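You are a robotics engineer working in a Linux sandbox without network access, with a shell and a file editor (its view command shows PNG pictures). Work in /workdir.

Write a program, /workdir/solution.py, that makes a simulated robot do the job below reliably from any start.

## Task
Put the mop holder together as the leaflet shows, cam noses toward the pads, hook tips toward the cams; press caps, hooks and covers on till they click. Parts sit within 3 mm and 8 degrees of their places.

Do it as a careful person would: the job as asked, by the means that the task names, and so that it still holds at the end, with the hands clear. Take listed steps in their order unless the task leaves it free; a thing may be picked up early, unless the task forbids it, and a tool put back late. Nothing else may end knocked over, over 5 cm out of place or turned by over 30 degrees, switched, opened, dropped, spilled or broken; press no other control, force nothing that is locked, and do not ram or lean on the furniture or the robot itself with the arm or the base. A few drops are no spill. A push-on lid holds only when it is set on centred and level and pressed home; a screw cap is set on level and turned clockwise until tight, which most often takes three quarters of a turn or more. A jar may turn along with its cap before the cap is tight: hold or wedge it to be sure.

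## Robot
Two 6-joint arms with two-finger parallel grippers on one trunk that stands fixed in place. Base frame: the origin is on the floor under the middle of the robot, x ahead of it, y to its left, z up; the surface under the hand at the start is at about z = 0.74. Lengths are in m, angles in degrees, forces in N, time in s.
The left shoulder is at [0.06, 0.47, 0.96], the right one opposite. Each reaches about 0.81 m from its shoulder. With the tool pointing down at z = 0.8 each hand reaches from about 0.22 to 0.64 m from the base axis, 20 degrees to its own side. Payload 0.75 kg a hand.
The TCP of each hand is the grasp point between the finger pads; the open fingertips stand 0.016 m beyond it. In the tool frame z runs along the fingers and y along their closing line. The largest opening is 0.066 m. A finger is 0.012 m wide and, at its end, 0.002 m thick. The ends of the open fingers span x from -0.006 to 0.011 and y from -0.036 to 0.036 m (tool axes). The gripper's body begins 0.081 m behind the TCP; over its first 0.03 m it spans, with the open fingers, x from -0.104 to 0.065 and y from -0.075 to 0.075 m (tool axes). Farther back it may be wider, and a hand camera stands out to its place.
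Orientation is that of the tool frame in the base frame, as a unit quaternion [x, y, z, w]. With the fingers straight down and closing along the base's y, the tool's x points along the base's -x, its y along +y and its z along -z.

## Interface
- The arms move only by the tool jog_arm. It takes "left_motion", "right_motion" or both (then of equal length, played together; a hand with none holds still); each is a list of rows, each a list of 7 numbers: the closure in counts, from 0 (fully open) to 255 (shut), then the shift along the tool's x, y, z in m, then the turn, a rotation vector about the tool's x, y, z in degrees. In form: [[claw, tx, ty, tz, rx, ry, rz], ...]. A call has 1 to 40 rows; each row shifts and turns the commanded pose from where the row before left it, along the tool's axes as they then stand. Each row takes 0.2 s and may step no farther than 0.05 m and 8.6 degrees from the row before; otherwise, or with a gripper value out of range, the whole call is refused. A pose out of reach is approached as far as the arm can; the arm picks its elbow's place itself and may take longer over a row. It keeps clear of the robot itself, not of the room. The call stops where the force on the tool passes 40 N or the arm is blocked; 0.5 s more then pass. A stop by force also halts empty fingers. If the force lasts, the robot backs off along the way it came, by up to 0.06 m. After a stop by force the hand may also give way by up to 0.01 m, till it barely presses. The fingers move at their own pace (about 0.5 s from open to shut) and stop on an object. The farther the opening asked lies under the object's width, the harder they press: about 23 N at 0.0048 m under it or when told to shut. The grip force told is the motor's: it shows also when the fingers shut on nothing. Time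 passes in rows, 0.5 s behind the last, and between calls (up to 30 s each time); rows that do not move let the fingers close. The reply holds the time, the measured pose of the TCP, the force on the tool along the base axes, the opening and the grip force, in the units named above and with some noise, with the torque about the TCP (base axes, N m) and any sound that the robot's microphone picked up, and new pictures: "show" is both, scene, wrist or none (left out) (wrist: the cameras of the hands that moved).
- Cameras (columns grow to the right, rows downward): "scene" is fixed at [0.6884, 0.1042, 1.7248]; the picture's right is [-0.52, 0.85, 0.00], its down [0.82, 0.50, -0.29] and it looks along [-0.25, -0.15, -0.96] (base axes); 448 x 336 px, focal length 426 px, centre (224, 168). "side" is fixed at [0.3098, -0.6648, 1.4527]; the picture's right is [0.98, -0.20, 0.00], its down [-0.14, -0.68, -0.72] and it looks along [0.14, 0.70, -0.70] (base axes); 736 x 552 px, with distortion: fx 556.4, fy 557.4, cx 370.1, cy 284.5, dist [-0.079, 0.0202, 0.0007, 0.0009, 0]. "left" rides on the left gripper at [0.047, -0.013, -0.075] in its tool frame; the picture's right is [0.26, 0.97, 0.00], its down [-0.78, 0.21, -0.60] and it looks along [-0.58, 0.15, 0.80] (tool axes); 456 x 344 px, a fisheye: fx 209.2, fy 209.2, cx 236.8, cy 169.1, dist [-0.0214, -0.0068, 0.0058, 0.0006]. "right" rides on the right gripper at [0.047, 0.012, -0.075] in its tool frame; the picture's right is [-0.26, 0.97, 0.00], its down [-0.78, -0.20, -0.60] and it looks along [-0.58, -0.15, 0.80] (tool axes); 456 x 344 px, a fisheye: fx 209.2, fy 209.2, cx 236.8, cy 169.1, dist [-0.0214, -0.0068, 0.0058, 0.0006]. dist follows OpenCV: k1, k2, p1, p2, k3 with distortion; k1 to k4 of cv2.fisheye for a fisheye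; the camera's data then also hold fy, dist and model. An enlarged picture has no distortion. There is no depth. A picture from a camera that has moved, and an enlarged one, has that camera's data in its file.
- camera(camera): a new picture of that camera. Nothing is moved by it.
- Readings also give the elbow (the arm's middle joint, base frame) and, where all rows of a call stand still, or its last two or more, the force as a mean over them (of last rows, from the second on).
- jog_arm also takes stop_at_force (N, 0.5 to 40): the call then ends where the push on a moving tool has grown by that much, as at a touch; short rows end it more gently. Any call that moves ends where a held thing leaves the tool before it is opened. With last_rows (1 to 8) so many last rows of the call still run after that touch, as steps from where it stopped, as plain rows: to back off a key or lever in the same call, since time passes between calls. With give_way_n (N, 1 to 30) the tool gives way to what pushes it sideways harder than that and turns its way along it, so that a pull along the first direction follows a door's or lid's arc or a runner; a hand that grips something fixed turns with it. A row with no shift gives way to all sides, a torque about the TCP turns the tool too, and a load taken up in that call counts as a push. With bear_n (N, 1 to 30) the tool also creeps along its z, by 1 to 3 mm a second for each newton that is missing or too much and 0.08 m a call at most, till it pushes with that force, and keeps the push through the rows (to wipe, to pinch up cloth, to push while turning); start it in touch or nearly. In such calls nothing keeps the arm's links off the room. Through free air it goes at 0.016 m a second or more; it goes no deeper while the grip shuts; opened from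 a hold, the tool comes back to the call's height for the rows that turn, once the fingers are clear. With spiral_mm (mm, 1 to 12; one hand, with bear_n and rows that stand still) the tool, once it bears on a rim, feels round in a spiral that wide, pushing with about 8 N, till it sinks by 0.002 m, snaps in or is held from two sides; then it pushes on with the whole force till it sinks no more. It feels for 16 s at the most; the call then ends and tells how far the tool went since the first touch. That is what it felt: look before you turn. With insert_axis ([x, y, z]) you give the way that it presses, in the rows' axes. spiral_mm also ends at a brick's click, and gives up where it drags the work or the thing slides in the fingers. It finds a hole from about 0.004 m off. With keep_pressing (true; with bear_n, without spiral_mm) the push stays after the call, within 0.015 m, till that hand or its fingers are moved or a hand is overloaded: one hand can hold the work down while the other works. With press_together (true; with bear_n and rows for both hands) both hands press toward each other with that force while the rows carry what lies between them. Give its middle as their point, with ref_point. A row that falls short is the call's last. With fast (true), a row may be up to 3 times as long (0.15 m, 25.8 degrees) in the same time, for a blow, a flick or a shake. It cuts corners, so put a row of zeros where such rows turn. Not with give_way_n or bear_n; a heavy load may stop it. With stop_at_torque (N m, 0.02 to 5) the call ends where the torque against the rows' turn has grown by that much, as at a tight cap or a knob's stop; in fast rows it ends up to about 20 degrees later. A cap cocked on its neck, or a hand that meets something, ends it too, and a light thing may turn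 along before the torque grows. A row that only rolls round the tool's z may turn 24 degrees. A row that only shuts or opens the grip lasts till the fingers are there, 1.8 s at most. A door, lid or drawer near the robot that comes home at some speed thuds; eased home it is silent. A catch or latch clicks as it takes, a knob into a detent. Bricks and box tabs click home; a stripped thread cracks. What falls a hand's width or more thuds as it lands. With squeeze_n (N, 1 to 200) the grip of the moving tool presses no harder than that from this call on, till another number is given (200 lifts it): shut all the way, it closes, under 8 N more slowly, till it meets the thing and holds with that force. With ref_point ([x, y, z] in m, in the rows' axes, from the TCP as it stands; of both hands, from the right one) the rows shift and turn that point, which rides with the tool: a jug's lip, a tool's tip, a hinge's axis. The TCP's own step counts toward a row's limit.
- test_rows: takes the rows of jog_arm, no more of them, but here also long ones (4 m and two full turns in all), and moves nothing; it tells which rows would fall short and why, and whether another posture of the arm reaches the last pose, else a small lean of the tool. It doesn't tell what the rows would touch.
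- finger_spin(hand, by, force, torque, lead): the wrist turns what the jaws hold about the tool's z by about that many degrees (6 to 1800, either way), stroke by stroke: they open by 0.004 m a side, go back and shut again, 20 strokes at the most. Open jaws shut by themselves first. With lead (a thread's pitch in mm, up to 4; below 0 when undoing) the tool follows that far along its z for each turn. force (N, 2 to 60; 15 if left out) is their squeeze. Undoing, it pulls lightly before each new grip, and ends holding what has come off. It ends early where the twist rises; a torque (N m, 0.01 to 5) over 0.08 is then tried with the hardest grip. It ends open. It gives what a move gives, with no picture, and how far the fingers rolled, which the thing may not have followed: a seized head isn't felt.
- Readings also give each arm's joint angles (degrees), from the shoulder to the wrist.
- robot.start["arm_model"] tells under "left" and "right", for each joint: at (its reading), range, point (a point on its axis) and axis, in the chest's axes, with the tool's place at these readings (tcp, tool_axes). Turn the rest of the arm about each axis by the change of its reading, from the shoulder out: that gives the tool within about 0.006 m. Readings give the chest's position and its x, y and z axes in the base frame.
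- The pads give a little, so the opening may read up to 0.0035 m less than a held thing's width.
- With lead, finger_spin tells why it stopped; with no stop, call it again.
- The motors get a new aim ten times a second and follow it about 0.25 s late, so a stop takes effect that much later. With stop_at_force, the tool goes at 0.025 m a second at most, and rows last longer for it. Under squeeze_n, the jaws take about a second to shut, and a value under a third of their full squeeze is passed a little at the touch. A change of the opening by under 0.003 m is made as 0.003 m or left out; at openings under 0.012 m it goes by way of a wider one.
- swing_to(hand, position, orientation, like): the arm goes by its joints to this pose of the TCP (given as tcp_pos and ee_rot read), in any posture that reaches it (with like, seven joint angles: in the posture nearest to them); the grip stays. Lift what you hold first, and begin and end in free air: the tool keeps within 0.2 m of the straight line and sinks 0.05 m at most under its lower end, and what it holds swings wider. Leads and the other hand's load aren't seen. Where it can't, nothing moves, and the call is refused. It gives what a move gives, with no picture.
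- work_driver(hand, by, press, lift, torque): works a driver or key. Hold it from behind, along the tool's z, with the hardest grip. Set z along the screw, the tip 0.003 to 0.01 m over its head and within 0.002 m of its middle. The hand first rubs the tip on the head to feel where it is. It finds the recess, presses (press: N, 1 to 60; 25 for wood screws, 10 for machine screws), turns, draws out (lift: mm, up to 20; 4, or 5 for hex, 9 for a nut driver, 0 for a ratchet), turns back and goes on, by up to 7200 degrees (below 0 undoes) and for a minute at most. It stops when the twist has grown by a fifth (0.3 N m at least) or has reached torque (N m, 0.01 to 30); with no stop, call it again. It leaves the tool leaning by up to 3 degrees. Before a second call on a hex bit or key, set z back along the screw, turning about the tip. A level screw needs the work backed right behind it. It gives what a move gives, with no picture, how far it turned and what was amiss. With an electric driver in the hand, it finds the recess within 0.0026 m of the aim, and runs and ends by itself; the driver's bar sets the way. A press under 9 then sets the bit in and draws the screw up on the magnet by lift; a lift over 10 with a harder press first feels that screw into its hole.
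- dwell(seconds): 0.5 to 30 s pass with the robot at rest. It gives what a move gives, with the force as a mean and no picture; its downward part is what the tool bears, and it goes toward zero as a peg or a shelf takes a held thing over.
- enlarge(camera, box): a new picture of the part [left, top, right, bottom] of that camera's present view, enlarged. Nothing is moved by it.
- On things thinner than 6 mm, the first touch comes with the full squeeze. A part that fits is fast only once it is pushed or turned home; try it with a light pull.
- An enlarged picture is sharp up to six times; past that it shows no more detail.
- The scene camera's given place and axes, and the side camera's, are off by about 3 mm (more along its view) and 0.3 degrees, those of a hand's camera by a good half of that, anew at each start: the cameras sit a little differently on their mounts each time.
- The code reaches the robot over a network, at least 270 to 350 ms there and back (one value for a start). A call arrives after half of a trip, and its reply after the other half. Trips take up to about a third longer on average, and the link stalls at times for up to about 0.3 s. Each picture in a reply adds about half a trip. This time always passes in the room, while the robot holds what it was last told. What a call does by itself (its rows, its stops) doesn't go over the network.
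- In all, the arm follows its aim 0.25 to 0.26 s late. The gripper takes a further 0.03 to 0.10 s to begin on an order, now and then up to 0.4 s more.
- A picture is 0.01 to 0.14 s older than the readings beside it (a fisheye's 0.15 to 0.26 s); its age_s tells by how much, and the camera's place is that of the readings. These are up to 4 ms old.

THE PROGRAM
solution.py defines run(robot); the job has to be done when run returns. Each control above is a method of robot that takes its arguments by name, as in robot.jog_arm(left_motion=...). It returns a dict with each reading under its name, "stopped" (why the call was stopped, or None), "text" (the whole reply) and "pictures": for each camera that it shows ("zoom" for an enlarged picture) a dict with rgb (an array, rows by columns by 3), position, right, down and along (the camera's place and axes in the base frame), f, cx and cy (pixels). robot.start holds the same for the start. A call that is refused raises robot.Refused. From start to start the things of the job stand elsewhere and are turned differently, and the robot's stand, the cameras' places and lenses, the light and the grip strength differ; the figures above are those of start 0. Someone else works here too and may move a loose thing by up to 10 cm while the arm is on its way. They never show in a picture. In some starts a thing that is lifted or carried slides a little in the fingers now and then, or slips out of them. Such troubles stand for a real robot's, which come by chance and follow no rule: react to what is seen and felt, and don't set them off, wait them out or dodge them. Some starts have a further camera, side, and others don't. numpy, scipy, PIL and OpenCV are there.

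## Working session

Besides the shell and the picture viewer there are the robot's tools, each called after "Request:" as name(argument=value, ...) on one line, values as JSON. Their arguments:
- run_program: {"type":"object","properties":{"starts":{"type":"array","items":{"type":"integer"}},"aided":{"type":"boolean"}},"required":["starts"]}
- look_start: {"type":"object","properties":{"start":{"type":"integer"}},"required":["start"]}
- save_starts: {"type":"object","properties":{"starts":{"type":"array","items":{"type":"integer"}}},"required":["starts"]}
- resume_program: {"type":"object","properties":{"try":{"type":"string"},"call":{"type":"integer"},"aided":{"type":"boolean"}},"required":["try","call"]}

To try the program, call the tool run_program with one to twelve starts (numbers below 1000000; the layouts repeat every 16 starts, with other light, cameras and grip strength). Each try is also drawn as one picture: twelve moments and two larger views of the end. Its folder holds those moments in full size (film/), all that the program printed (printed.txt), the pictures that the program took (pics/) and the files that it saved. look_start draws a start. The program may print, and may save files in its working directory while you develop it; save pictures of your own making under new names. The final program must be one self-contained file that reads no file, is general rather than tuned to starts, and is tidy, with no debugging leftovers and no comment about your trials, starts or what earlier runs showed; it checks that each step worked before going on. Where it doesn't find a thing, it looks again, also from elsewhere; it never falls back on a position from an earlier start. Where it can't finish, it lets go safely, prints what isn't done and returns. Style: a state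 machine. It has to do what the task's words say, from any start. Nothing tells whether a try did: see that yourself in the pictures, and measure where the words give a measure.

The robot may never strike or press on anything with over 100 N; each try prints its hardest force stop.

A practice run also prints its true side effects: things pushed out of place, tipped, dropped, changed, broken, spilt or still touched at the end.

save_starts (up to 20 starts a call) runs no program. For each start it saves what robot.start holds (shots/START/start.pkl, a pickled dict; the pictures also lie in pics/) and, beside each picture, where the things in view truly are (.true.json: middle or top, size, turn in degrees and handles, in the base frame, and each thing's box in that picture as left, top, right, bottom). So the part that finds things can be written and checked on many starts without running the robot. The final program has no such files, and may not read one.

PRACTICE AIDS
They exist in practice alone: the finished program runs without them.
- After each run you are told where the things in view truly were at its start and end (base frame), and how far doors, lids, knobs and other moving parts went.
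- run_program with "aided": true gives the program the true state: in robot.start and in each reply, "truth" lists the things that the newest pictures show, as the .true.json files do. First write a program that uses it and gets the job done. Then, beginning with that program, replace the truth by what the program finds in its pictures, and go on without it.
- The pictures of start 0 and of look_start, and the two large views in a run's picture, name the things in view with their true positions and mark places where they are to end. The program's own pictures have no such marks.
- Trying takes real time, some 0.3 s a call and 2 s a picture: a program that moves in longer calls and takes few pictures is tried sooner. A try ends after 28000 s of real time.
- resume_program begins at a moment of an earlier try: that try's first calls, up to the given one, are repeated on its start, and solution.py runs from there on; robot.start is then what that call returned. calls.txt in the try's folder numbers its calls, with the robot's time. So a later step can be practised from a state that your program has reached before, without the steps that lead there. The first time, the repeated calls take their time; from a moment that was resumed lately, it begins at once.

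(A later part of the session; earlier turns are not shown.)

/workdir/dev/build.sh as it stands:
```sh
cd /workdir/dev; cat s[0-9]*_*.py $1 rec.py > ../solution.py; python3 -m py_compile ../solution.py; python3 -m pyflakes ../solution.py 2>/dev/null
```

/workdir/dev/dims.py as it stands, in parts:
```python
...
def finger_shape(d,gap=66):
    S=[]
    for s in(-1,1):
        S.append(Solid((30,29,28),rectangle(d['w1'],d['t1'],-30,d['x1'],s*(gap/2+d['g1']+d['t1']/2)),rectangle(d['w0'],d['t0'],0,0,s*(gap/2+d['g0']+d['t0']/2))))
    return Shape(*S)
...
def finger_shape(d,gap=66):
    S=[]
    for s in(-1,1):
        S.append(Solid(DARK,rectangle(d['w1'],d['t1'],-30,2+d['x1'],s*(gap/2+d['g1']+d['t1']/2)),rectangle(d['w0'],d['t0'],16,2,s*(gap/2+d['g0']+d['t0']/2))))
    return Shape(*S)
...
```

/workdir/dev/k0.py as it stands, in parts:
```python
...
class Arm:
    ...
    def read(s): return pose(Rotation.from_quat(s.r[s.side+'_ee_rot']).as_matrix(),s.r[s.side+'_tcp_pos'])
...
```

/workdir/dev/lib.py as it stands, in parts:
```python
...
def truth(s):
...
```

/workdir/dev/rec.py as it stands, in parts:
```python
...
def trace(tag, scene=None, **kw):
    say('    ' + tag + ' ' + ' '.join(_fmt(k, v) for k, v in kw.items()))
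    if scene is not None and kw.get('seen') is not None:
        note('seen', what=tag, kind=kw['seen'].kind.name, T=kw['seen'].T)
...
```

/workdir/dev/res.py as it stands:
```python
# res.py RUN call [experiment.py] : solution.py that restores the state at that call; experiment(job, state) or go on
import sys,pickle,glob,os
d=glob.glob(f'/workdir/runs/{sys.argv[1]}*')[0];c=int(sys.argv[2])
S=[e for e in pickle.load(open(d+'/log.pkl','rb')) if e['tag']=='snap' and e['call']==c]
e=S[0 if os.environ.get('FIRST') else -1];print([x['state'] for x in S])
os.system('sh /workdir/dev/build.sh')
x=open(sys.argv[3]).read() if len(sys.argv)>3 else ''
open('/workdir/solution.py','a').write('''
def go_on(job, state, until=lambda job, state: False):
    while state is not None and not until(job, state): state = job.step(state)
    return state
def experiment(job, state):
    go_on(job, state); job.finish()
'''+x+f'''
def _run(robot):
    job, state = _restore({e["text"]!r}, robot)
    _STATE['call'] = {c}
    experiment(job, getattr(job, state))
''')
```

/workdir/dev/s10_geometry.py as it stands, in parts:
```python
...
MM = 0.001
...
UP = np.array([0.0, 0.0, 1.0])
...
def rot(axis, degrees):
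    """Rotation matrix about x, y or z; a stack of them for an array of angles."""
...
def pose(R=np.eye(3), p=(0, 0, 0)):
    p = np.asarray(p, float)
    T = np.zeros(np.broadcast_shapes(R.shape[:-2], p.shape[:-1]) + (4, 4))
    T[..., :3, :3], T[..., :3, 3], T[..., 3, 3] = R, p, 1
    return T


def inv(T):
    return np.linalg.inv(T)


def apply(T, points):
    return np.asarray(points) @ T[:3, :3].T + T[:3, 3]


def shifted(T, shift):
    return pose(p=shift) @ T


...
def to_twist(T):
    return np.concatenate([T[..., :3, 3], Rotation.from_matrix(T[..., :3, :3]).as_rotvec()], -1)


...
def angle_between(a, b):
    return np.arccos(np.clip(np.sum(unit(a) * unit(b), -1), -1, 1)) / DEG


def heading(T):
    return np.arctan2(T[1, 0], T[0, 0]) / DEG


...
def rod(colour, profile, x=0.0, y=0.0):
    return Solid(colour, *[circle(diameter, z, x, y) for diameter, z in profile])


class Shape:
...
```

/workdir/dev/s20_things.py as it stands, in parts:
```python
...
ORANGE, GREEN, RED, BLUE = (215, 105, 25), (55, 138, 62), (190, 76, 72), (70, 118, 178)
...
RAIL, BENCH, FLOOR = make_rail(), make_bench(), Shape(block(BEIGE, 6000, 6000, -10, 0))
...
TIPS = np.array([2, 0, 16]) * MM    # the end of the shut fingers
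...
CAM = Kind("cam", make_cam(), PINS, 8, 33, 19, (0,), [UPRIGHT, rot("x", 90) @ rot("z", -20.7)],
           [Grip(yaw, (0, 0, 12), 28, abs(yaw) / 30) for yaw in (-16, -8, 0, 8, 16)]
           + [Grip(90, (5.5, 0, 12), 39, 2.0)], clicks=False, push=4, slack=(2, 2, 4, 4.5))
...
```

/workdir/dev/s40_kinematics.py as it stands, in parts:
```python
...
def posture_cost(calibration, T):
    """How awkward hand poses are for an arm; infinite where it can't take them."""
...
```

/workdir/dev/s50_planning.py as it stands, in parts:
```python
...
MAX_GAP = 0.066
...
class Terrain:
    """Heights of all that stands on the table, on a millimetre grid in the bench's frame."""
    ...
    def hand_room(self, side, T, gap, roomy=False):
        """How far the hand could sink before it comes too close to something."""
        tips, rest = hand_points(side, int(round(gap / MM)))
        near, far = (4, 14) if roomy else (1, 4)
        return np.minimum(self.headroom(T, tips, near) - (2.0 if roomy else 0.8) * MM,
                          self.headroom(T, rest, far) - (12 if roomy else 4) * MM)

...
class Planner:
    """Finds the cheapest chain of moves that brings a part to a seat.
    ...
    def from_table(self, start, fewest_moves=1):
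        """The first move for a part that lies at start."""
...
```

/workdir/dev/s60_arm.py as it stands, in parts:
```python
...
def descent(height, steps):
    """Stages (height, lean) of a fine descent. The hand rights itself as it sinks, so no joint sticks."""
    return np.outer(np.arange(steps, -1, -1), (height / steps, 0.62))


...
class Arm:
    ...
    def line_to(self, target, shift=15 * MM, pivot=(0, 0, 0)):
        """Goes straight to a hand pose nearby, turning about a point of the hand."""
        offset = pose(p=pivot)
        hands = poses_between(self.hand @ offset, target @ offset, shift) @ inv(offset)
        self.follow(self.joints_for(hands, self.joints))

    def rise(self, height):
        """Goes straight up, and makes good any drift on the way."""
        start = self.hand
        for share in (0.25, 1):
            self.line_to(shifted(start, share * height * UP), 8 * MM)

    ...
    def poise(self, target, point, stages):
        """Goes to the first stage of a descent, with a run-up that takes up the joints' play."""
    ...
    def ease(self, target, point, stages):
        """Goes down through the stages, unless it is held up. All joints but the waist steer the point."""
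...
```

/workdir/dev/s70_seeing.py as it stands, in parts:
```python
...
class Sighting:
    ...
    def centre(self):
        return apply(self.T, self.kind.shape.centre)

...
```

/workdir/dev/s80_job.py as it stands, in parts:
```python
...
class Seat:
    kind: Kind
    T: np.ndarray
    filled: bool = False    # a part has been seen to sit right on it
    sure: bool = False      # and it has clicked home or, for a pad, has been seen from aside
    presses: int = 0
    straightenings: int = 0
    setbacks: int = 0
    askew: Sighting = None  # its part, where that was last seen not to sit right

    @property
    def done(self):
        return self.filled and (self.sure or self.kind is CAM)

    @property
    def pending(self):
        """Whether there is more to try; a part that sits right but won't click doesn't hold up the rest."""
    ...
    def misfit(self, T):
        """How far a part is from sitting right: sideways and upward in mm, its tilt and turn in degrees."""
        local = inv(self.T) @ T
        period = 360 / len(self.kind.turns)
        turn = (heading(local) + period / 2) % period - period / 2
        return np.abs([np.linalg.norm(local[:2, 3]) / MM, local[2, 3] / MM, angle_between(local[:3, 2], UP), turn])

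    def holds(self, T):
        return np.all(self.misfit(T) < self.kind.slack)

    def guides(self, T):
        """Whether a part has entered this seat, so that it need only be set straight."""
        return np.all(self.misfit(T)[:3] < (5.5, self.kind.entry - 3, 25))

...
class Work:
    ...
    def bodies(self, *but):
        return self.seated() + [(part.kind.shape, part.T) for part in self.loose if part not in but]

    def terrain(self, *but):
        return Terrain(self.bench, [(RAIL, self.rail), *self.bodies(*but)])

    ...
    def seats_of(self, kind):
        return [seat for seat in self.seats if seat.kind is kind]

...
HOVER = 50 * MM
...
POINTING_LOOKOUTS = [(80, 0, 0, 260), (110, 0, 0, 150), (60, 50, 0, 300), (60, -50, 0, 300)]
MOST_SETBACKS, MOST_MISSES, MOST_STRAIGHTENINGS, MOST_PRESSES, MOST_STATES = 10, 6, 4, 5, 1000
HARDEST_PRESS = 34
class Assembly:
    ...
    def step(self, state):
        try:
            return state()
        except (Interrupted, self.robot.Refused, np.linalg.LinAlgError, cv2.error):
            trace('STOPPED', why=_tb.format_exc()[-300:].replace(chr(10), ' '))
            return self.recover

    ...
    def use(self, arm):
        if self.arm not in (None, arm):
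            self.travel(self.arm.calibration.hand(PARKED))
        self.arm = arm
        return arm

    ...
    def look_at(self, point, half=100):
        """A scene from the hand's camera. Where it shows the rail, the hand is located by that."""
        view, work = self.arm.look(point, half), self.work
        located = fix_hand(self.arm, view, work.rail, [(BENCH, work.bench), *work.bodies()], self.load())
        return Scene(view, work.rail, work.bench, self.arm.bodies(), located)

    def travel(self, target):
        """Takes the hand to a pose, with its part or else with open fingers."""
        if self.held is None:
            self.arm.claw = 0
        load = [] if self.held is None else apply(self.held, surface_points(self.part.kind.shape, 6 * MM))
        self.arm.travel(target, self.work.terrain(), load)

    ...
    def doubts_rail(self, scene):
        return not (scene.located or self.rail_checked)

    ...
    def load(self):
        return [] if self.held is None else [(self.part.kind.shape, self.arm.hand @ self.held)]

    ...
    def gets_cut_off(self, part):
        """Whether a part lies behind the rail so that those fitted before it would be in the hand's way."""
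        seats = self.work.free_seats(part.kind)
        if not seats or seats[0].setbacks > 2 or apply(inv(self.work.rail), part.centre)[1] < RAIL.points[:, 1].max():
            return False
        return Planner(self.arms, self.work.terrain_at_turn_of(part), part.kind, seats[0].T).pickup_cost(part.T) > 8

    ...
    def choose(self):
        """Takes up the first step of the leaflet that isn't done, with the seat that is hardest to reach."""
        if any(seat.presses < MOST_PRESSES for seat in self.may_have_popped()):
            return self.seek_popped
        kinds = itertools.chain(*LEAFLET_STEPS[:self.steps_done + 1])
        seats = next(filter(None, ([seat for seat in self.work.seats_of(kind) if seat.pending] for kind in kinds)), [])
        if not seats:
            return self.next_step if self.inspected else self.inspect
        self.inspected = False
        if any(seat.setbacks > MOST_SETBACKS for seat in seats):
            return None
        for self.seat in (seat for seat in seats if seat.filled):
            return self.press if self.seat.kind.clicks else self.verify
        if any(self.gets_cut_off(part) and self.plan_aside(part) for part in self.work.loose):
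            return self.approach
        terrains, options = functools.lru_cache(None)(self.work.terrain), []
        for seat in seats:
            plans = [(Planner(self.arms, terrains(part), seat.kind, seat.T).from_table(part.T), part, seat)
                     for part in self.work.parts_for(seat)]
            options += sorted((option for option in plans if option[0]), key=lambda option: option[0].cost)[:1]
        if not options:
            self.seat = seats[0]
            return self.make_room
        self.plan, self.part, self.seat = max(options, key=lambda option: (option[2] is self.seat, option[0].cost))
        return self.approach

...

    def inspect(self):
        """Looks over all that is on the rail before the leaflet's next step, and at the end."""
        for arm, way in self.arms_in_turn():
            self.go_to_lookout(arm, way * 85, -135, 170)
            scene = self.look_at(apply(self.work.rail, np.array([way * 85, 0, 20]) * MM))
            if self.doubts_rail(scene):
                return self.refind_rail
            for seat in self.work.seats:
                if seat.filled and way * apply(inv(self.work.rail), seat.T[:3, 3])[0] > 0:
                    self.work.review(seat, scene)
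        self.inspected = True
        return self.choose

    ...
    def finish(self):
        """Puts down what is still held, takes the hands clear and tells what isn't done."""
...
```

```bash
cd /workdir/dev; cp bak34/s50_planning.py s50_planning.py; cat >> s50_planning.py <<'E'


def touching(finger, R, edge, depth=6 * MM):
    """Hand poses, turned by R, at which a finger reaches down beside a top edge. The edge's x points outward."""
    ends = np.linspace(*finger.rings, 30)[16:].reshape(-1, 3) @ R.transpose(0, 2, 1)
    level = ends[..., 2].min(1, keepdims=True) + depth
    gaps = np.where(ends[..., 2] < level, ends @ edge[:3, 0], np.inf)
    weights = np.exp((gaps.min(1, keepdims=True) - gaps) / (0.3 * MM))[..., None]
    ends[..., 2] = level
    return pose(R, edge[:3, 3] - (weights * ends).sum(1) / weights.sum(1))


def plan_nudge(arms, terrain, seat, turn, gaps=(0, 40, 53, 66)):
    """The arm and hand poses that push a turned cam's nose back, as far as there is room for it; or None."""
    side, run_up = np.sign(turn), 3
    turns = side * np.arange(0, abs(turn) + 4 * run_up, 4)[::-1]
    edges = seat @ pose(rot("z", turns)) @ pose(rot("z", side * 60), np.array([20.9, side * 6.8, 23.7]) * MM)
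    bearing, lean, spin = np.mgrid[0:360:15, 2:60:6, 0:360:15].reshape(3, -1)
    options = []
    for arm, gap, which in itertools.product(arms, np.array(gaps) * MM, (0, 1)):
        finger = finger_shape(gap).solids[which]
        R, cost = rot("z", bearing) @ rot("y", 180 - lean) @ rot("z", spin), np.zeros(len(lean))
        for count, (left, edge) in enumerate(zip(np.abs(turns), edges), 1):
            hands = touching(finger, R, edge)
            now = posture_cost(arm.calibration, hands)
            for roomy, more in ((False, np.inf), (True, 3)):
                fit = np.isfinite(now)
                now[fit] += np.where(terrain.hand_room(arm.side, hands[fit], gap, roomy) < 0, more, 0)
            R, cost = R[np.isfinite(now)], np.maximum(cost, now)[np.isfinite(now)]
            if len(R) and count > run_up + 1:
                options.append((cost.min() + left / 4, arm, R[[cost.argmin()]], edges[:count], finger, gap))
    if not options:
        return None
    _, arm, R, edges, finger, gap = min(options, key=lambda option: option[0])
    return arm, np.vstack([touching(finger, R, edge) for edge in edges]), gap
E
cat > n1.py <<'E'
from lib import *
class Rb: pass
HUB=Shape(rod(ORANGE,[(27.7,0),(27.7,23.7)]))
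gaps=eval(sys.argv[1])
for s in map(int,sys.argv[2:]):
    rb=Rb(); rb.start=pickle.load(open(f'/workdir/shots/{s}/start.pkl','rb'))
    arms=[Arm(rb,'left'),Arm(rb,'right')]
    rail,_=truth(s); w=Work(rail)
    for x in w.seats: x.filled=True
    print(s,rail[:2,3]*1000)
    for seat in w.seats_of(CAM):
        seat.filled=False; ter=Terrain(w.bench,[(RAIL,w.rail),*w.bodies(),(HUB,seat.T)]); t2=w.terrain(); seat.filled=True; out=[]; t0=time.time()
        if gaps is None:
            P=Planner(arms,t2,CAM,seat.T)
            for turn in (-140,-90,-60,-45,-30,-20,-10,10,20,30,45,60,90,140):
                T=seat.T@pose(rot('z',turn)); p=P.from_table(T)
                out.append(f'{turn}: '+('-' if p is None else p.arm.side[0]+('F' if p.final else 's')))
            print('  ',' | '.join(out)); continue
        for turn in (-140,-90,-60,-45,-30,-10,10,30,45,60,90,140):
            p=plan_nudge(arms,ter,seat.T,turn,gaps)
            if p is None: out.append(f'{turn}:  NONE'); continue
            n=len(np.arange(0,abs(turn)+12,4)); left=(n-len(p[1]))*4
            roomy=(ter.hand_room(p[0].side,p[1],p[2],roomy=True)>=0).all()
            out.append(f'{turn}>{left} {p[0].side[0]}{angle_between(p[1][0][:3,2],-UP):.0f}g{p[2]*1000:.0f}{"" if roomy else "*"}')
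        print('  ',' | '.join(out),f'{(time.time()-t0)/12:.1f}s')
E
export OMP_NUM_THREADS=1; (timeout 500 python3 -u n1.py None 0 2 3 6 9 12 15 > /tmp/n1a.txt 2>&1 &) ; timeout 550 python3 -u n1.py "(0,40,53,66)" 0 2 3 15 > /tmp/n1b.txt; cat /tmp/n1a.txt /tmp/n1b.txt
```

```text
0 [515. -55.]
   -140: - | -90: ls | -60: ls | -45: - | -30: lF | -20: lF | -10: lF | 10: lF | 20: ls | 30: - | 45: - | 60: ls | 90: lF | 140: -
   -140: - | -90: rF | -60: rs | -45: - | -30: - | -20: rF | -10: rF | 10: rF | 20: rs | 30: - | 45: - | 60: - | 90: rs | 140: -
   -140: rF | -90: rs | -60: rs | -45: rF | -30: rF | -20: rF | -10: rF | 10: rF | 20: rF | 30: rF | 45: rs | 60: rs | 90: rs | 140: rF
2 [565. -55.]
   -140: - | -90: ls | -60: - | -45: - | -30: - | -20: lF | -10: lF | 10: ls | 20: ls | 30: - | 45: - | 60: ls | 90: ls | 140: -
   -140: - | -90: rs | -60: - | -45: - | -30: - | -20: - | -10: - | 10: rs | 20: - | 30: - | 45: - | 60: - | 90: rs | 140: -
   -140: - | -90: rs | -60: rs | -45: - | -30: rF | -20: rF | -10: rF | 10: rF | 20: rs | 30: rs | 45: - | 60: rs | 90: rs | 140: -
3 [515.  95.]
   -140: lF | -90: ls | -60: ls | -45: lF | -30: lF | -20: lF | -10: lF | 10: lF | 20: lF | 30: lF | 45: lF | 60: lF | 90: ls | 140: lF
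   -140: lF | -90: ls | -60: ls | -45: ls | -30: lF | -20: lF | -10: lF | 10: lF | 20: lF | 30: lF | 45: ls | 60: ls | 90: ls | 140: ls
   -140: - | -90: ls | -60: - | -45: - | -30: - | -20: lF | -10: lF | 10: rs | 20: - | 30: - | 45: - | 60: ls | 90: ls | 140: -
6 [515.  45.]
   -140: lF | -90: ls | -60: ls | -45: lF | -30: lF | -20: lF | -10: lF | 10: lF | 20: lF | 30: lF | 45: lF | 60: ls | 90: ls | 140: lF
   -140: - | -90: ls | -60: ls | -45: - | -30: lF | -20: lF | -10: lF | 10: lF | 20: - | 30: - | 45: - | 60: ls | 90: lF | 140: -
   -140: - | -90: rF | -60: rs | -45: - | -30: - | -20: rF | -10: rF | 10: rF | 20: rs | 30: rs | 45: - | 60: - | 90: rs | 140: -
9 [465.  45.]
   -140: lF | -90: ls | -60: lF | -45: lF | -30: lF | -20: lF | -10: lF | 10: lF | 20: lF | 30: lF | 45: lF | 60: lF | 90: ls | 140: lF
   -140: lF | -90: ls | -60: ls | -45: lF | -30: lF | -20: lF | -10: lF | 10: lF | 20: lF | 30: lF | 45: ls | 60: ls | 90: ls | 140: ls
   -140: rs | -90: rs | -60: rs | -45: - | -30: rF | -20: rF | -10: rF | 10: rF | 20: rF | 30: rs | 45: rs | 60: rs | 90: rs | 140: -
12 [ 465. -105.]
   -140: - | -90: rF | -60: rs | -45: - | -30: lF | -20: lF | -10: lF | 10: lF | 20: rs | 30: rs | 45: - | 60: ls | 90: lF | 140: ls
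   -140: rF | -90: rs | -60: rs | -45: rF | -30: rF | -20: rF | -10: rF | 10: rF | 20: rF | 30: rF | 45: rF | 60: rs | 90: rs | 140: rF
   -140: rF | -90: rF | -60: rF | -45: rF | -30: rF | -20: rF | -10: rF | 10: rF | 20: rF | 30: rF | 45: rF | 60: rF | 90: rs | 140: rF
15 [515.  -5.]
   -140: lF | -90: ls | -60: ls | -45: ls | -30: lF | -20: lF | -10: lF | 10: lF | 20: lF | 30: lF | 45: ls | 60: ls | 90: ls | 140: ls
   -140: - | -90: ls | -60: - | -45: - | -30: - | -20: lF | -10: lF | 10: rs | 20: - | 30: - | 45: - | 60: ls | 90: ls | 140: -
   -140: rs | -90: rs | -60: rs | -45: - | -30: rF | -20: rF | -10: rF | 10: rF | 20: rF | 30: rs | 45: - | 60: rs | 90: rs | 140: -
0 [515. -55.]
   -140>0 l8g66* | -90>0 l8g66* | -60>0 l8g66* | -45>0 r32g66 | -30>0 l20g66 | -10>0 l8g66 | 10>0 l14g66 | 30>0 l26g66 | 45>0 l32g66 | 60>0 l20g66* | 90>0 l20g66* | 140>0 l20g66* 1.3s
   -140>0 r14g66* | -90>0 r14g66* | -60>0 r8g66* | -45>0 r20g66 | -30>0 r14g66 | -10>0 r8g66 | 10>0 r14g66 | 30>0 r14g66 | 45>0 r26g0 | 60>0 r26g0 | 90>0 r26g66* | 140>0 r20g66* 0.7s
   -140>0 r2g66* | -90>0 r2g66* | -60>0 r2g66* | -45>0 r20g66 | -30>0 r2g66 | -10>0 r2g66 | 10>0 r2g66 | 30>0 r2g66 | 45>0 r8g66 | 60>0 r8g66 | 90>0 r8g66 | 140>0 r14g40 1.9s
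2 [565. -55.]
   -140>0 l20g66* | -90>0 l20g66* | -60>0 l20g66* | -45>0 l20g66* | -30>0 l32g66 | -10>0 l26g66 | 10>0 l38g66 | 30>0 l44g66 | 45>0 l26g66* | 60>8 l26g66* | 90>8 l26g66* | 140>36 l44g66* 0.7s
   -140>32 l44g66* | -90>0 r26g66* | -60>0 r20g66* | -45>0 r26g66 | -30>0 r20g66 | -10>0 r20g66 | 10>0 r26g66 | 30>0 r32g66 | 45>0 r32g66* | 60>0 r38g66* | 90>72 r44g66* | 140>84 l44g66* 0.4s
   -140>0 r8g66* | -90>0 r8g66* | -60>0 r8g66* | -45>0 r20g66 | -30>0 r2g66 | -10>0 r2g66 | 10>0 r8g66 | 30>0 r8g66 | 45>0 r8g66 | 60>0 r20g0 | 90>0 r14g66* | 140>0 r20g66* 0.9s
3 [515.  95.]
   -140>0 l8g66* | -90>0 l8g66* | -60>0 l8g66* | -45>0 l20g66 | -30>0 l2g66 | -10>0 l2g66 | 10>0 l2g0 | 30>0 l2g0 | 45>0 l2g0 | 60>0 l2g0 | 90>0 l2g66 | 140>0 l2g66 3.6s
   -140>0 l8g66* | -90>0 l8g66* | -60>0 l8g66* | -45>0 l32g66 | -30>0 l2g66 | -10>0 l2g66 | 10>0 l8g66 | 30>0 l8g66 | 45>0 l8g66 | 60>0 l8g66 | 90>0 l8g66 | 140>0 l8g40* 2.1s
   -140>0 l20g66* | -90>0 l20g66* | -60>0 r20g66* | -45>0 r26g66 | -30>0 r20g66 | -10>0 r20g66 | 10>0 r20g66 | 30>0 r26g66 | 45>0 r32g0 | 60>0 r32g0 | 90>4 l14g66* | 140>4 l14g66* 1.1s
15 [515.  -5.]
   -140>0 l8g66* | -90>0 l8g66* | -60>0 l8g66* | -45>0 l32g66 | -30>0 l2g66 | -10>0 l2g66 | 10>0 l8g66 | 30>0 l8g66 | 45>0 l8g66 | 60>0 l8g66 | 90>0 l8g40 | 140>0 l2g66 2.7s
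   -140>0 l20g66* | -90>0 l20g66* | -60>0 r20g66* | -45>0 r26g66 | -30>0 r20g66 | -10>0 r20g66 | 10>0 r20g66 | 30>0 r32g0 | 45>0 l26g66* | 60>0 r32g66* | 90>4 l14g66* | 140>4 l14g66* 1.0s
   -140>0 r8g66* | -90>0 r8g66* | -60>0 r2g66* | -45>0 r20g66 | -30>0 r2g66 | -10>0 r2g66 | 10>0 r8g66 | 30>0 r2g66 | 45>0 r8g66 | 60>0 r14g0 | 90>0 r20g0 | 140>0 r14g66* 1.6s
```

```bash
cd /workdir/dev; cp bak34/s50_planning.py s50_planning.py; cat >> s50_planning.py <<'E'


def touching(finger, R, edge, depth=7 * MM):
    """Hand poses, turned by R, at which a finger reaches down beside a top edge. The edge's x points outward."""
    ends = np.linspace(*finger.rings, 47)[24:].reshape(-1, 3) @ R.transpose(0, 2, 1)
    level = ends[..., 2].min(1, keepdims=True) + depth
    gaps = np.where(ends[..., 2] < level, ends @ edge[:3, 0], np.inf)
    weights = np.exp((gaps.min(1, keepdims=True) - gaps) / (0.2 * MM))[..., None]
    ends[..., 2] = level
    return pose(R, edge[:3, 3] - (weights * ends).sum(1) / weights.sum(1))


def plan_nudge(arms, terrain, seat, turn):
    """The arm and hand poses with which an open finger pushes a cam's nose back, as far as it has room; or None."""
    side, run_up = np.sign(turn), 4
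    turns = side * np.arange(0, abs(turn) + 4 * run_up, 4)[::-1]
    edges = seat @ pose(rot("z", turns)) @ pose(rot("z", side * 60), np.array([20.9, side * 6.8, 23.7]) * MM)
    bearing, lean, spin = np.mgrid[0:360:15, 2:50:6, 0:360:15].reshape(3, -1)
    options = []
    for arm, finger in itertools.product(arms, finger_shape(MAX_GAP).solids):
        R, worst = rot("z", bearing) @ rot("y", 180 - lean) @ rot("z", spin), np.zeros(len(lean))
        for count, (left, edge) in enumerate(zip(np.abs(turns), edges), 1):
            hands = shifted(touching(finger, R, edge), -3 * MM * UP)
            cost = posture_cost(arm.calibration, hands)
            for roomy, more in ((False, np.inf), (True, 3)):
                fit = np.isfinite(cost)
                cost[fit] += np.where(terrain.hand_room(arm.side, hands[fit], MAX_GAP, roomy) < 0, more, 0)
            R, worst = R[np.isfinite(cost)], np.maximum(worst, cost)[np.isfinite(cost)]
            if len(R) and count > run_up + 1:
                options.append((worst.min() + left / 4, arm, finger, R[[worst.argmin()]], edges[:count]))
    if not options:
        return None
    _, arm, finger, R, edges = min(options, key=lambda option: option[0])
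    trace('plan nudge', turn=float(turn), left=4 * (len(turns) - len(edges)), arm=arm.side, finger=float(np.sign(finger.centre[1])), push=-edges[-1][:3, 0] @ R[0], up=R[0][2])
    return arm, np.vstack([touching(finger, R, edge) for edge in edges])
E
python3 - <<'E'
p='s80_job.py'; s=open('bak34/'+p).read()
s=s.replace("""    straightenings: int = 0
""","""    straightenings: int = 0
    nudges: int = 0
""")
s=s.replace('''    def guides(self, T):''','''    def holds_turned(self, T):
        """Whether a cam sits right but for its turn."""
        return self.kind is CAM and np.all(self.misfit(T)[:3] < CAM.slack[:3]) and not self.holds(T)

    def guides(self, T):''')
s=s.replace("MOST_SETBACKS, MOST_MISSES, MOST_STRAIGHTENINGS, MOST_PRESSES, MOST_STATES = 10, 6, 4, 5, 1000","MOST_SETBACKS, MOST_MISSES, MOST_STRAIGHTENINGS, MOST_NUDGES, MOST_PRESSES, MOST_STATES = 10, 6, 4, 5, 5, 1000")
s=s.replace('''        if any(self.gets_cut_off(part) and''','''        for seat, part in itertools.product(seats, self.work.loose):
            if part.kind is CAM and seat.holds_turned(part.T) and seat.nudges < MOST_NUDGES:
                self.seat, self.part = seat, part
                return self.nudge
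        if any(self.gets_cut_off(part) and''')
s=s.replace('''    def inspect(self):''','''    def nudge(self):
        """Turns a cam back that has spun on its pin, by pushing its nose with a fingertip."""
        work, seat, cam = self.work, self.seat, self.part
        planned = plan_nudge(self.arms, work.terrain(cam), seat.T, heading(inv(seat.T) @ cam.T))
        seat.nudges += 1
        if not planned:
            return self.choose
        arm, (first, *stroke) = self.use(planned[0]), planned[1]
        self.travel(shifted(first, HOVER * UP))
        if self.doubts_rail(self.look_at(cam.centre)):
            return self.refind_rail
        arm.poise(first, TIPS, descent(16 * MM, 4))
        arm.ease(first, TIPS, descent(16 * MM, 4))
        trace('at', error=to_twist(inv(seat.T) @ arm.hand @ inv(first) @ seat.T))
        for hand in (*stroke, stroke[-3]):
            arm.line_to(hand)
            trace('stroke', error=to_twist(inv(seat.T) @ arm.hand @ inv(hand) @ seat.T), at=apply(inv(seat.T), hand[:3, 3]) * 1000)
        arm.rise(HOVER)
        work.loose.remove(cam)
        seat.filled, self.rail_checked = True, False
        return self.verify

    def inspect(self):''')
open(p,'w').write(s)
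E
cat rec.py; cat snaps.py; python3 snaps.py 033_start304 | tail -5;  python3 snaps.py 033_start274 | tail -5
```

```text
# ---- development recorder ----
import pickle as _pickle, time as _time, traceback as _tb
_LOG = []
_STATE = dict(call=0, pic=0, clock=0.0, truth=None)
def note(tag, **kw):
    import copy
    _LOG.append(dict(tag=tag, call=_STATE['call'], **copy.deepcopy(kw)))
class _Recorder:
    def __init__(s, robot):
        s._r = robot; s.start = robot.start; s.Refused = robot.Refused
        _LOG.append(dict(tag='start', call=0, r=s._strip(robot.start)))
    def _strip(s, r):
        o = {k: v for k, v in r.items() if k != 'pictures'}
        o['pictures'] = {c: {a: (b if a != 'rgb' else cv2.imencode('.png', np.ascontiguousarray(b))[1]) for a, b in p.items()} for c, p in (r.get('pictures') or {}).items()}
        return o
    def __getattr__(s, name):
        f = getattr(s._r, name)
        def g(**kw):
            r = f(**kw); _STATE['call'] += 1; _STATE['clock'] = r.get('clock', _STATE['clock'])
            if r.get('stopped') or r.get('heard'): say('    HEARD %s STOP %s' % (r.get('heard'), r.get('stopped')))
            if r.get('truth'): _STATE['truth'] = r['truth']
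            _LOG.append(dict(tag='call', call=_STATE['call'], name=name, kw=kw, r=s._strip(r)))
            return r
        return g
_run = run
def run(robot):
    try: _run(_Recorder(robot))
    except Exception: _tb.print_exc(); print(_tb.format_exc())
    finally: _pickle.dump(_LOG, open('log.pkl', 'wb'))
_OUT = []
def _fmt(k, v):
    if k in ('change', 'error'): return '%s=[%s]' % (k[:3], ' '.join('%.1f' % x for x in v * np.repeat([1000, 1 / DEG], 3)))
    if k in ('gap', 'width', 'depth', 'height'): return '%s=%.1f' % (k, v * 1000)
    if k == 'seen': return 'o%.2f s%.2f v%.2f' % (v.overlap, v.support, v.shown)
    if isinstance(v, np.ndarray): return '%s=[%s]' % (k, ' '.join('%.1f' % x for x in v.ravel()))
    if isinstance(v, float): return '%s=%.2f' % (k, v)
    return '%s=%s' % (k, v)
def say(text):
    with open('trace.txt', 'a') as f: f.write('%4d %4.0fs %s\n' % (_STATE['call'], _STATE['clock'], text))
def trace(tag, scene=None, **kw):
    say('    ' + tag + ' ' + ' '.join(_fmt(k, v) for k, v in kw.items()))
    if scene is not None and kw.get('seen') is not None:
        note('seen', what=tag, kind=kw['seen'].kind.name, T=kw['seen'].T)
if 'Assembly' in globals():
    _step = Assembly.step
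    def _step2(s, state):
        extra = ''
        if state.__name__ == 'approach':
            p = s.plan; H0 = s.part.T @ p.grasp; H = p.goal @ p.grasp
            tl = lambda H: np.degrees(np.arctan2(-H[2, 0], -H[2, 2]))
            extra = '%s at %s -> %s %s c%.1f w%.0f tilt %.0f>%.0f q%s' % (s.part.kind.name, (apply(inv(s.work.rail), s.part.centre) * 1000).round(), '%.0f' % (apply(inv(s.work.rail), s.seat.T[:3, 3])[0] * 1000) + ('' if p.final else ' STOPOVER'), p.arm.side, p.cost, p.width * 1000, tl(H0), tl(H), p.arm.calibration.joints(H).round())
        say(state.__name__.upper() + ' ' + extra)
        return _step(s, state)
    Assembly.step = _step2
    _look_at = Assembly.look_at
    def _look2(s, *a, **k):
        h0 = s.arm.hand; d = s.arm.calibration.doubt(s.arm.joints)
        sc = _look_at(s, *a, **k)
        note('look', side=s.arm.side, joints=s.arm.joints, hand0=h0, doubt=d, hand=s.arm.hand, mount=s.arm.mount, white=s.arm.white, gap=s.arm.gap, rail=s.work.rail, held=s.held, kind=s.part and s.part.kind.name,
             loose=[(p.kind.name, p.T) for p in s.work.loose], seated=[(p.kind.name, p.T) for p in s.work.seats if p.filled])
        say('      fix ' + _fmt('change', to_twist(inv(h0) @ s.arm.hand))) if np.abs(h0 - s.arm.hand).max() > 0 else None
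        return sc
    Assembly.look_at = _look2
import io as _io, base64 as _b64, zlib as _zlib
def _snapshot(job, state):
    class P(_pickle.Pickler):
        def persistent_id(s, o):
            if isinstance(o, Kind): return ('global', o.name.upper())
            if isinstance(o, type) and globals().get(o.__name__) is o and o.__name__ != 'Rotation': return ('global', o.__name__)
            if o is job.robot: return ('robot', None)
            if isinstance(o, np.ndarray) and o.size > 20000: return ('none', None)
    f = _io.BytesIO(); P(f).dump((job, state)); return _b64.b64encode(_zlib.compress(f.getvalue())).decode()
def _restore(text, robot):
    class Un(_pickle.Unpickler):
        def persistent_load(s, p): return globals()[p[1]] if p[0] == 'global' else robot if p[0] == 'robot' else None
    return Un(_io.BytesIO(_zlib.decompress(_b64.b64decode(text)))).load()
if 'Assembly' in globals():
    def _step3(s, state):
        _LOG.append(dict(tag='snap', call=_STATE['call'], state=state.__name__, text=_snapshot(s, state.__name__)))
        return _step2(s, state)
    Assembly.step = _step3
import sys,glob,re
for d in sorted(glob.glob(f'/workdir/runs/{sys.argv[1]}*')):
    o=[];k=None;st=None;pend=False
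    for l in open(d+'/trace.txt'):
        w=l.split()
        if w[2]=='APPROACH': k=w[3]
        if w[2] in('INSERT','PRESS'): st=w[2][0]
        if w[2]=='PRESS': o.append('P')
        if w[2]=='MISS': o.append('miss-'+k)
        if w[2]=='BAD': o.append('BAD-'+w[-1][5:])
        if w[2] in('RECOVER','SEARCH','STRAIGHTEN','MAKE_ROOM'): o.append(w[2]+'@'+w[0])
        if 'HEARD' in l and 'STOP None' not in l: o.append('STOP')
        if 'HEARD' in l and 'HEARD None' not in l: pend=w[3]
        if pend and w[2] in('push','ease','in'):
            m=re.search(r'newtons=(\d+) height=(\S+) force=\[(.*)\]',l);o.append('%s:%s%s'%(k,'' if pend=='snap' else pend,(m.group(1)+'/'+m.group(3).split()[-1]) if m else w[2]));pend=False
    print(d.split('/')[-1],' '.join(o))
033_start304 cap:19/23.0 miss-cap cap:19/19.5 cap:9/16.4 BAD-cam STRAIGHTEN@498 hook:14/19.0 miss-hook hook:9/16.0 hook:14/19.1 cover:9/11.6 cover:9/16.8
033_start274 miss-cam miss-cam miss-cam miss-cam miss-pad miss-pad miss-pad miss-pad miss-pad miss-pad miss-cap miss-cap miss-cap miss-cap miss-cap cap:14/19.4 cap:14/17.8 MAKE_ROOM@748 SEARCH@748 cap:9/17.4 hook:19/21.9 hook:14/18.0 hook:9/14.0 cover:4/11.8 cover:9/14.4
```

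```bash
cd /workdir/dev; cat > n2.py <<'E'


# ---- development only: turns fitted cams, then lets the program find that and mend it ----
_review = Work.review
def _review2(self, seat, scene):
    _review(self, seat, scene)
    if seat.kind is CAM and _STATE['truth']:
        things = _STATE['truth']['things'] if isinstance(_STATE['truth'], dict) else _STATE['truth']
        for x in things:
            if x['name'] == 'grip cam' and np.linalg.norm(np.array(x['centre'][:2]) - seat.T[:2, 3]) < 0.03:
                say('      TRUE turn %.1f' % ((x['yaw'] - heading(seat.T) + 180) % 360 - 180))
Work.review = _review2
def turn_trials(job, rounds):
    rng, work = np.random.default_rng(), job.work
    def go(state, until):
        while state is not None and not until(state): state = job.step(state)
    for low, high in rounds:
        homes = {seat: seat.T for seat in work.seats_of(CAM)}
        for seat in homes:
            if not seat.filled: return
            angle = rng.choice([-1, 1]) * rng.uniform(low, high)
            trace('DROP away', angle=float(angle), x=float(apply(inv(work.rail), seat.T[:3, 3])[0] * 1000))
            work.loose.append(Sighting(CAM, seat.T, 1, 1, 1, np.eye(6)))
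            seat.T = seat.T @ pose(rot('z', angle)); seat.filled = False
            job.seat, job.part = seat, work.loose[-1]
            go(job.nudge, lambda state: state.__name__ == 'choose')
            work.loose = [p for p in work.loose if p.kind is not CAM]
            seat.filled = True
        for seat in homes:
            seat.T = homes[seat]; seat.nudges = seat.setbacks = seat.straightenings = 0
        trace('DROP revealed')
        job.steps_done = 2; job.inspected = False
        go(job.inspect, lambda state: False)
def experiment(job, state):
    turn_trials(job, [(10, 35), (30, 70), (70, 170)]); job.finish()
_finish = Assembly.finish
def _finish2(self):
    if 'go_on' not in globals(): turn_trials(self, [(10, 35), (30, 70), (70, 170)])
    _finish(self)
Assembly.finish = _finish2
E
tail -3 ../runs/033_start304/trace.txt; python3 res.py 033_start304 $(tail -1 ../runs/033_start304/trace.txt | awk '{print $1}') n2.py
```

```text
 735 1120s     review kind=cam o0.74 s0.94 v0.51 misfit=[0.3 0.1 0.4 2.7] rival=-0.01
 735 1120s CHOOSE 
 735 1120s NEXT_STEP 
['choose', 'next_step']
```

Request:
resume_program(try="033_start304", call=735, aided=true)

```text
start 304: the program ran to its end; ended at 2253 s after 832 calls; force stops 1, the hardest at 40 N; side effects: none; picture: runs/035_start304/film.png
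truly, at the start (base frame, m): grip cam middle [0.485, 0.183, 0.761], turned -45.0 degrees; grip pad middle [0.59, -0.184, 0.763], turned -173.0 degrees; grip cam middle [0.401, 0.224, 0.761], turned -130.0 degrees; grip pad middle [0.596, -0.283, 0.763], turned 92.0 degrees; grip cam middle [0.467, 0.245, 0.761], turned 149.0 degrees; grip pad middle [0.407, -0.172, 0.763], turned 36.0 degrees; cam cap middle [0.557, 0.243, 0.756], turned -50.0 degrees; cam cap middle [0.62, 0.232, 0.756], turned -45.0 degrees; cam cap middle [0.587, 0.059, 0.756], turned -146.0 degrees; tool hook middle [0.42, -0.235, 0.782], turned -90.0 degrees; tool hook middle [0.42, -0.295, 0.782], turned -90.0 degrees; tool hook middle [0.42, -0.355, 0.782], turned -90.0 degrees; screw cover middle [0.379, 0.32, 0.756], turned 97.0 degrees; screw cover middle [0.369, -0.245, 0.756], turned 12.0 degrees; mop holder work board middle [0.485, -0.055, 0.751], turned -90.0 degrees; holder rail middle [0.515, -0.055, 0.769], turned -90.0 degrees
truly, at the end (base frame, m): grip cam middle [0.532, -0.139, 0.769], turned -87.0 degrees; grip pad middle [0.53, -0.087, 0.771], turned -90.0 degrees; grip cam middle [0.532, -0.039, 0.769], turned -90.0 degrees; grip pad middle [0.53, -0.187, 0.771], turned 90.0 degrees; grip cam middle [0.532, 0.061, 0.769], turned -93.0 degrees; grip pad middle [0.531, 0.013, 0.771], turned 90.0 degrees; cam cap middle [0.532, -0.134, 0.789], turned -108.0 degrees; cam cap middle [0.532, -0.034, 0.789], turned -104.0 degrees; cam cap middle [0.532, 0.066, 0.789], turned -159.0 degrees; tool hook middle [0.491, -0.134, 0.785], turned -91.0 degrees; tool hook middle [0.491, -0.034, 0.785], turned -90.0 degrees; tool hook middle [0.491, 0.066, 0.785], turned -90.0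 degrees; screw cover middle [0.516, 0.113, 0.765], turned 89.0 degrees; screw cover middle [0.516, -0.221, 0.765], turned 90.0 degrees; glass spray bottle middle [0.336, 0.655, 0.816], turned -78.0 degrees; folded blue t-shirt middle [0.43, -0.61, 0.771], turned -89.0 degrees
```

```bash
cd /workdir; grep -v "stroke\|ease\|fix \|CHOOSE\|kind=pad\|kind=hook\|kind=cap\|kind=cover\|VERIFY\|NUDGE" runs/035_start304/trace.txt | cut -c1-140 | head -130
```

```text
 735    0s     DROP away angle=11.96 x=-120.00
 735    0s     plan nudge turn=-11.96 left=0 arm=left finger=1.00 push=[0.8 0.5 0.0] up=[-0.0 0.1 -1.0]
 744 1135s     at err=[0.8 1.3 -0.1 0.2 -0.7 0.2]
 755 1146s     review kind=cam o0.74 s0.98 v0.59 misfit=[0.6 0.0 0.4 1.5] rival=0.01
 755 1146s       TRUE turn -1.0
 755 1146s     DROP away angle=-13.63 x=-20.00
 755 1146s     plan nudge turn=13.63 left=0 arm=right finger=-1.00 push=[-0.7 0.7 -0.0] up=[-0.2 -0.2 -1.0]
 768 1170s     at err=[-0.3 -0.4 -0.1 -0.2 -0.0 -0.4]
 780 1183s     review kind=cam o0.86 s0.97 v0.69 misfit=[0.6 0.1 0.6 0.7] rival=0.01
 780 1183s       TRUE turn 0.6
 780 1183s     DROP away angle=-19.65 x=80.00
 780 1183s     plan nudge turn=19.65 left=0 arm=right finger=-1.00 push=[-0.1 1.0 -0.1] up=[-0.1 -0.1 -1.0]
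 790 1197s     at err=[1.5 -0.1 -0.3 -0.7 -0.3 -0.6]
 803 1211s     review kind=cam o0.82 s0.86 v0.60 misfit=[0.3 0.4 0.6 0.6] rival=-0.00
 803 1211s       TRUE turn -1.4
 803 1211s     DROP revealed 
 803 1211s INSPECT 
 807 1216s     review kind=cam o0.78 s0.96 v0.47 misfit=[0.4 1.1 0.4 16.1] rival=-0.00
 807 1216s     BAD SEAT kind=cam
 807 1216s       TRUE turn -21.0
 813 1232s     review kind=cam o0.81 s0.91 v0.54 misfit=[0.4 0.8 0.3 9.6] rival=0.03
 813 1232s     BAD SEAT kind=cam
 813 1232s       TRUE turn 11.0
 813 1232s     review kind=cam o0.74 s0.91 v0.45 misfit=[0.2 0.3 0.4 9.6] rival=0.02
 813 1232s     BAD SEAT kind=cam
 813 1232s       TRUE turn -13.0
 813 1232s     plan nudge turn=9.57 left=0 arm=left finger=1.00 push=[0.7 -0.7 -0.2] up=[-0.2 0.1 -1.0]
 823 1246s     at err=[0.6 -0.7 0.5 0.1 -0.1 -0.2]
 834 1257s     review kind=cam o0.80 s0.96 v0.63 misfit=[0.9 0.6 0.4 2.4] rival=-0.00
 834 1257s       TRUE turn 3.0
 834 1257s     plan nudge turn=-9.59 left=0 arm=right finger=-1.00 push=[-0.7 -0.7 0.1] up=[-0.1 -0.1 -1.0]
 847 1282s     at err=[0.2 0.2 -0.1 0.1 -0.1 0.1]
 858 1294s     review kind=cam o0.86 s0.98 v0.69 misfit=[0.6 0.3 0.6 7.2] rival=0.00
 858 1294s     BAD SEAT kind=cam
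 858 1294s       TRUE turn -8.0
 858 1294s     plan nudge turn=-7.15 left=0 arm=right finger=-1.00 push=[-0.7 -0.7 0.1] up=[-0.1 -0.1 -1.0]
 868 1307s     at err=[-0.6 -0.3 1.1 -0.0 0.4 0.3]
 878 1318s     review kind=cam o0.86 s0.88 v0.71 misfit=[0.7 0.4 0.7 4.2] rival=0.01
 878 1318s       TRUE turn 4.0
 878 1318s     plan nudge turn=-16.08 left=0 arm=right finger=-1.00 push=[-1.0 0.0 0.0] up=[-0.0 0.0 -1.0]
 887 1330s     at err=[-0.3 0.4 0.7 0.5 0.7 -0.5]
 900 1345s     review kind=cam o0.78 s0.86 v0.51 misfit=[0.4 0.1 0.3 1.1] rival=0.01
 900 1345s       TRUE turn -3.0
 900 1345s INSPECT 
 904 1350s     review kind=cam o0.79 s0.94 v0.47 misfit=[0.1 0.1 0.4 0.3] rival=-0.01
 904 1350s       TRUE turn -3.0
 910 1365s     review kind=cam o0.83 s0.94 v0.53 misfit=[0.2 0.0 0.5 2.4] rival=0.02
 910 1365s       TRUE turn 3.0
 910 1365s     review kind=cam o0.76 s0.92 v0.49 misfit=[0.3 0.2 0.5 4.1] rival=0.01
 910 1365s       TRUE turn 5.0
 910 1365s NEXT_STEP 
 910 1365s     DROP away angle=-67.56 x=-120.00
 910 1365s     plan nudge turn=67.56 left=0 arm=left finger=-1.00 push=[-0.1 1.0 0.2] up=[-0.4 0.1 -0.9]
 920 1379s     at err=[0.4 0.7 -0.0 -0.1 -0.0 -0.1]
 945 1406s     review kind=cam o0.80 s0.89 v0.30 misfit=[0.7 0.1 0.4 0.4] rival=-0.01
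 945 1406s     BAD SEAT kind=cam
 945 1406s       TRUE turn -0.5
 945 1406s     DROP away angle=-35.73 x=-20.00
 945 1406s     plan nudge turn=35.73 left=0 arm=right finger=-1.00 push=[-0.9 0.4 0.1] up=[-0.2 -0.2 -1.0]
 958 1430s     at err=[1.0 -0.1 -0.2 0.3 -0.4 -0.1]
 975 1448s     review kind=cam o0.84 s0.93 v0.68 misfit=[0.6 0.5 0.4 0.9] rival=0.01
 975 1448s       TRUE turn 1.7
 975 1448s     DROP away angle=-68.69 x=80.00
 975 1448s     plan nudge turn=68.69 left=0 arm=right finger=-1.00 push=[-0.8 0.6 0.2] up=[-0.1 0.2 -1.0]
 985 1462s     at err=[-0.2 0.1 -0.4 -0.1 -0.5 0.4]
1011 1490s     review kind=cam o0.80 s0.91 v0.62 misfit=[0.8 1.1 0.2 0.5] rival=0.02
1011 1490s       TRUE turn -0.3
1011 1490s     DROP revealed 
1011 1490s INSPECT 
1015 1496s     review kind=cam o0.70 s0.89 v0.31 misfit=[0.3 0.3 0.2 69.6] rival=0.67
1015 1496s     BAD SEAT kind=cam
1015 1496s       TRUE turn -69.0
1021 1512s     review kind=cam o0.76 s0.84 v0.45 misfit=[0.2 0.5 0.0 69.9] rival=0.77
1021 1512s     BAD SEAT kind=cam
1021 1512s       TRUE turn -70.0
1021 1512s     review kind=cam o0.67 s0.70 v0.46 misfit=[0.2 0.3 0.5 0.2] rival=0.14
1021 1512s       TRUE turn -34.0
1021 1512s     plan nudge turn=-69.88 left=0 arm=left finger=1.00 push=[0.7 0.7 -0.1] up=[-0.3 0.2 -0.9]
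1030 1527s     at err=[-1.0 1.8 0.9 0.2 -0.3 0.3]
1056 1556s     review kind=cam o0.83 s0.97 v0.70 misfit=[0.8 0.3 0.7 45.9] rival=0.30
1056 1556s     BAD SEAT kind=cam
1056 1556s       TRUE turn -46.0
1056 1556s     plan nudge turn=-45.91 left=0 arm=left finger=1.00 push=[0.9 0.5 -0.0] up=[-0.0 0.0 -1.0]
1065 1568s     at err=[-0.2 0.7 0.7 0.4 -0.6 0.2]
1085 1589s     review kind=cam o0.76 s0.97 v0.59 misfit=[0.7 0.2 0.4 14.1] rival=-0.01
1085 1589s     BAD SEAT kind=cam
1085 1589s       TRUE turn -14.0
1085 1589s     plan nudge turn=-14.13 left=0 arm=left finger=1.00 push=[0.9 0.5 -0.1] up=[-0.1 0.1 -1.0]
1095 1602s     at err=[0.1 0.1 1.5 0.1 -0.0 -0.3]
1107 1615s     review kind=cam o0.76 s0.98 v0.58 misfit=[0.6 0.0 0.5 5.9] rival=-0.00
1107 1615s     BAD SEAT kind=cam
1107 1615s       TRUE turn -6.0
1107 1615s     plan nudge turn=-5.86 left=0 arm=left finger=1.00 push=[0.7 0.7 -0.0] up=[-0.1 0.1 -1.0]
1117 1628s     at err=[-0.2 0.2 0.3 -0.2 -0.0 -0.4]
1127 1639s     review kind=cam o0.78 s1.00 v0.61 misfit=[0.5 0.2 0.4 5.0] rival=0.00
1127 1639s     BAD SEAT kind=cam
1127 1639s       TRUE turn -5.0
1127 1639s     plan nudge turn=-5.00 left=0 arm=left finger=1.00 push=[0.7 0.7 -0.0] up=[-0.1 0.1 -1.0]
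1137 1652s     at err=[0.5 -1.1 0.1 -0.5 -0.1 0.2]
1147 1662s     review kind=cam o0.79 s0.98 v0.61 misfit=[0.6 0.3 0.4 4.1] rival=0.00
1147 1662s       TRUE turn -4.0
1147 1662s     plan nudge turn=-69.56 left=0 arm=right finger=-1.00 push=[-0.7 -0.7 0.2] up=[-0.2 -0.1 -1.0]
1159 1686s     at err=[-0.1 -0.4 0.2 0.2 0.3 -0.1]
1185 1713s     review kind=cam o0.86 s0.99 v0.74 misfit=[0.7 0.2 0.8 4.4] rival=-0.00
1185 1713s       TRUE turn -4.0
1185 1713s INSPECT 
1189 1720s     review kind=cam o0.77 s0.94 v0.47 misfit=[0.5 0.1 0.3 0.5] rival=-0.03
1189 1720s       TRUE turn -4.0
1195 1735s     review kind=cam o0.80 s0.97 v0.55 misfit=[0.1 0.3 0.3 2.7] rival=0.02
1195 1735s       TRUE turn -4.0
1195 1735s     review kind=cam o0.67 s0.66 v0.46 misfit=[0.1 0.3 0.4 0.1] rival=0.18
1195 1735s       TRUE turn -34.0
1195 1735s NEXT_STEP 
1195 1735s     DROP away angle=-77.86 x=-120.00
1195 1735s     plan nudge turn=77.86 left=0 arm=left finger=-1.00 push=[-0.3 0.9 0.2] up=[-0.4 0.1 -0.9]
1205 1750s     at err=[0.0 0.1 0.2 0.1 -0.3 -0.2]
1233 1781s     review kind=cam o0.66 s0.82 v0.22 misfit=[0.6 0.3 0.2 2.1] rival=0.05
1233 1781s     BAD SEAT kind=cam
1233 1781s       TRUE turn 1.8
1233 1781s     DROP away angle=90.13 x=-20.00
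1233 1781s     plan nudge turn=-90.13 left=0 arm=right finger=1.00 push=[-0.5 -0.8 0.2] up=[0.2 -0.4 -0.9]
1246 1805s     at err=[2.1 0.7 6.2 0.6 -0.1 -0.1]
1251 1811s     HEARD None STOP stopped in row 1 (right hand): the force on the tool passed its limit at 40 N (the readings are from after th
1251 1811s     STOPPED why=^^^^^^^^^^^^^^^^^^^^^^^^^^^^^^^^^   File "solution.py", line 1069, in send     raise Interrupted(reply["stopped"]
1251 1811s RECOVER 
1255 1814s     saw parts=[('cam', -16, 14, 20)]
1255 1814s SEARCH 
1255 1814s     DROP away angle=78.35 x=80.00
1255 1814s     plan nudge turn=-78.35 left=0 arm=right finger=-1.00 push=[-0.5 0.9 -0.1] up=[-0.1 -0.1 -1.0]
1265 1832s     at err=[0.5 0.6 -0.1 0.1 0.1 -0.2]
```

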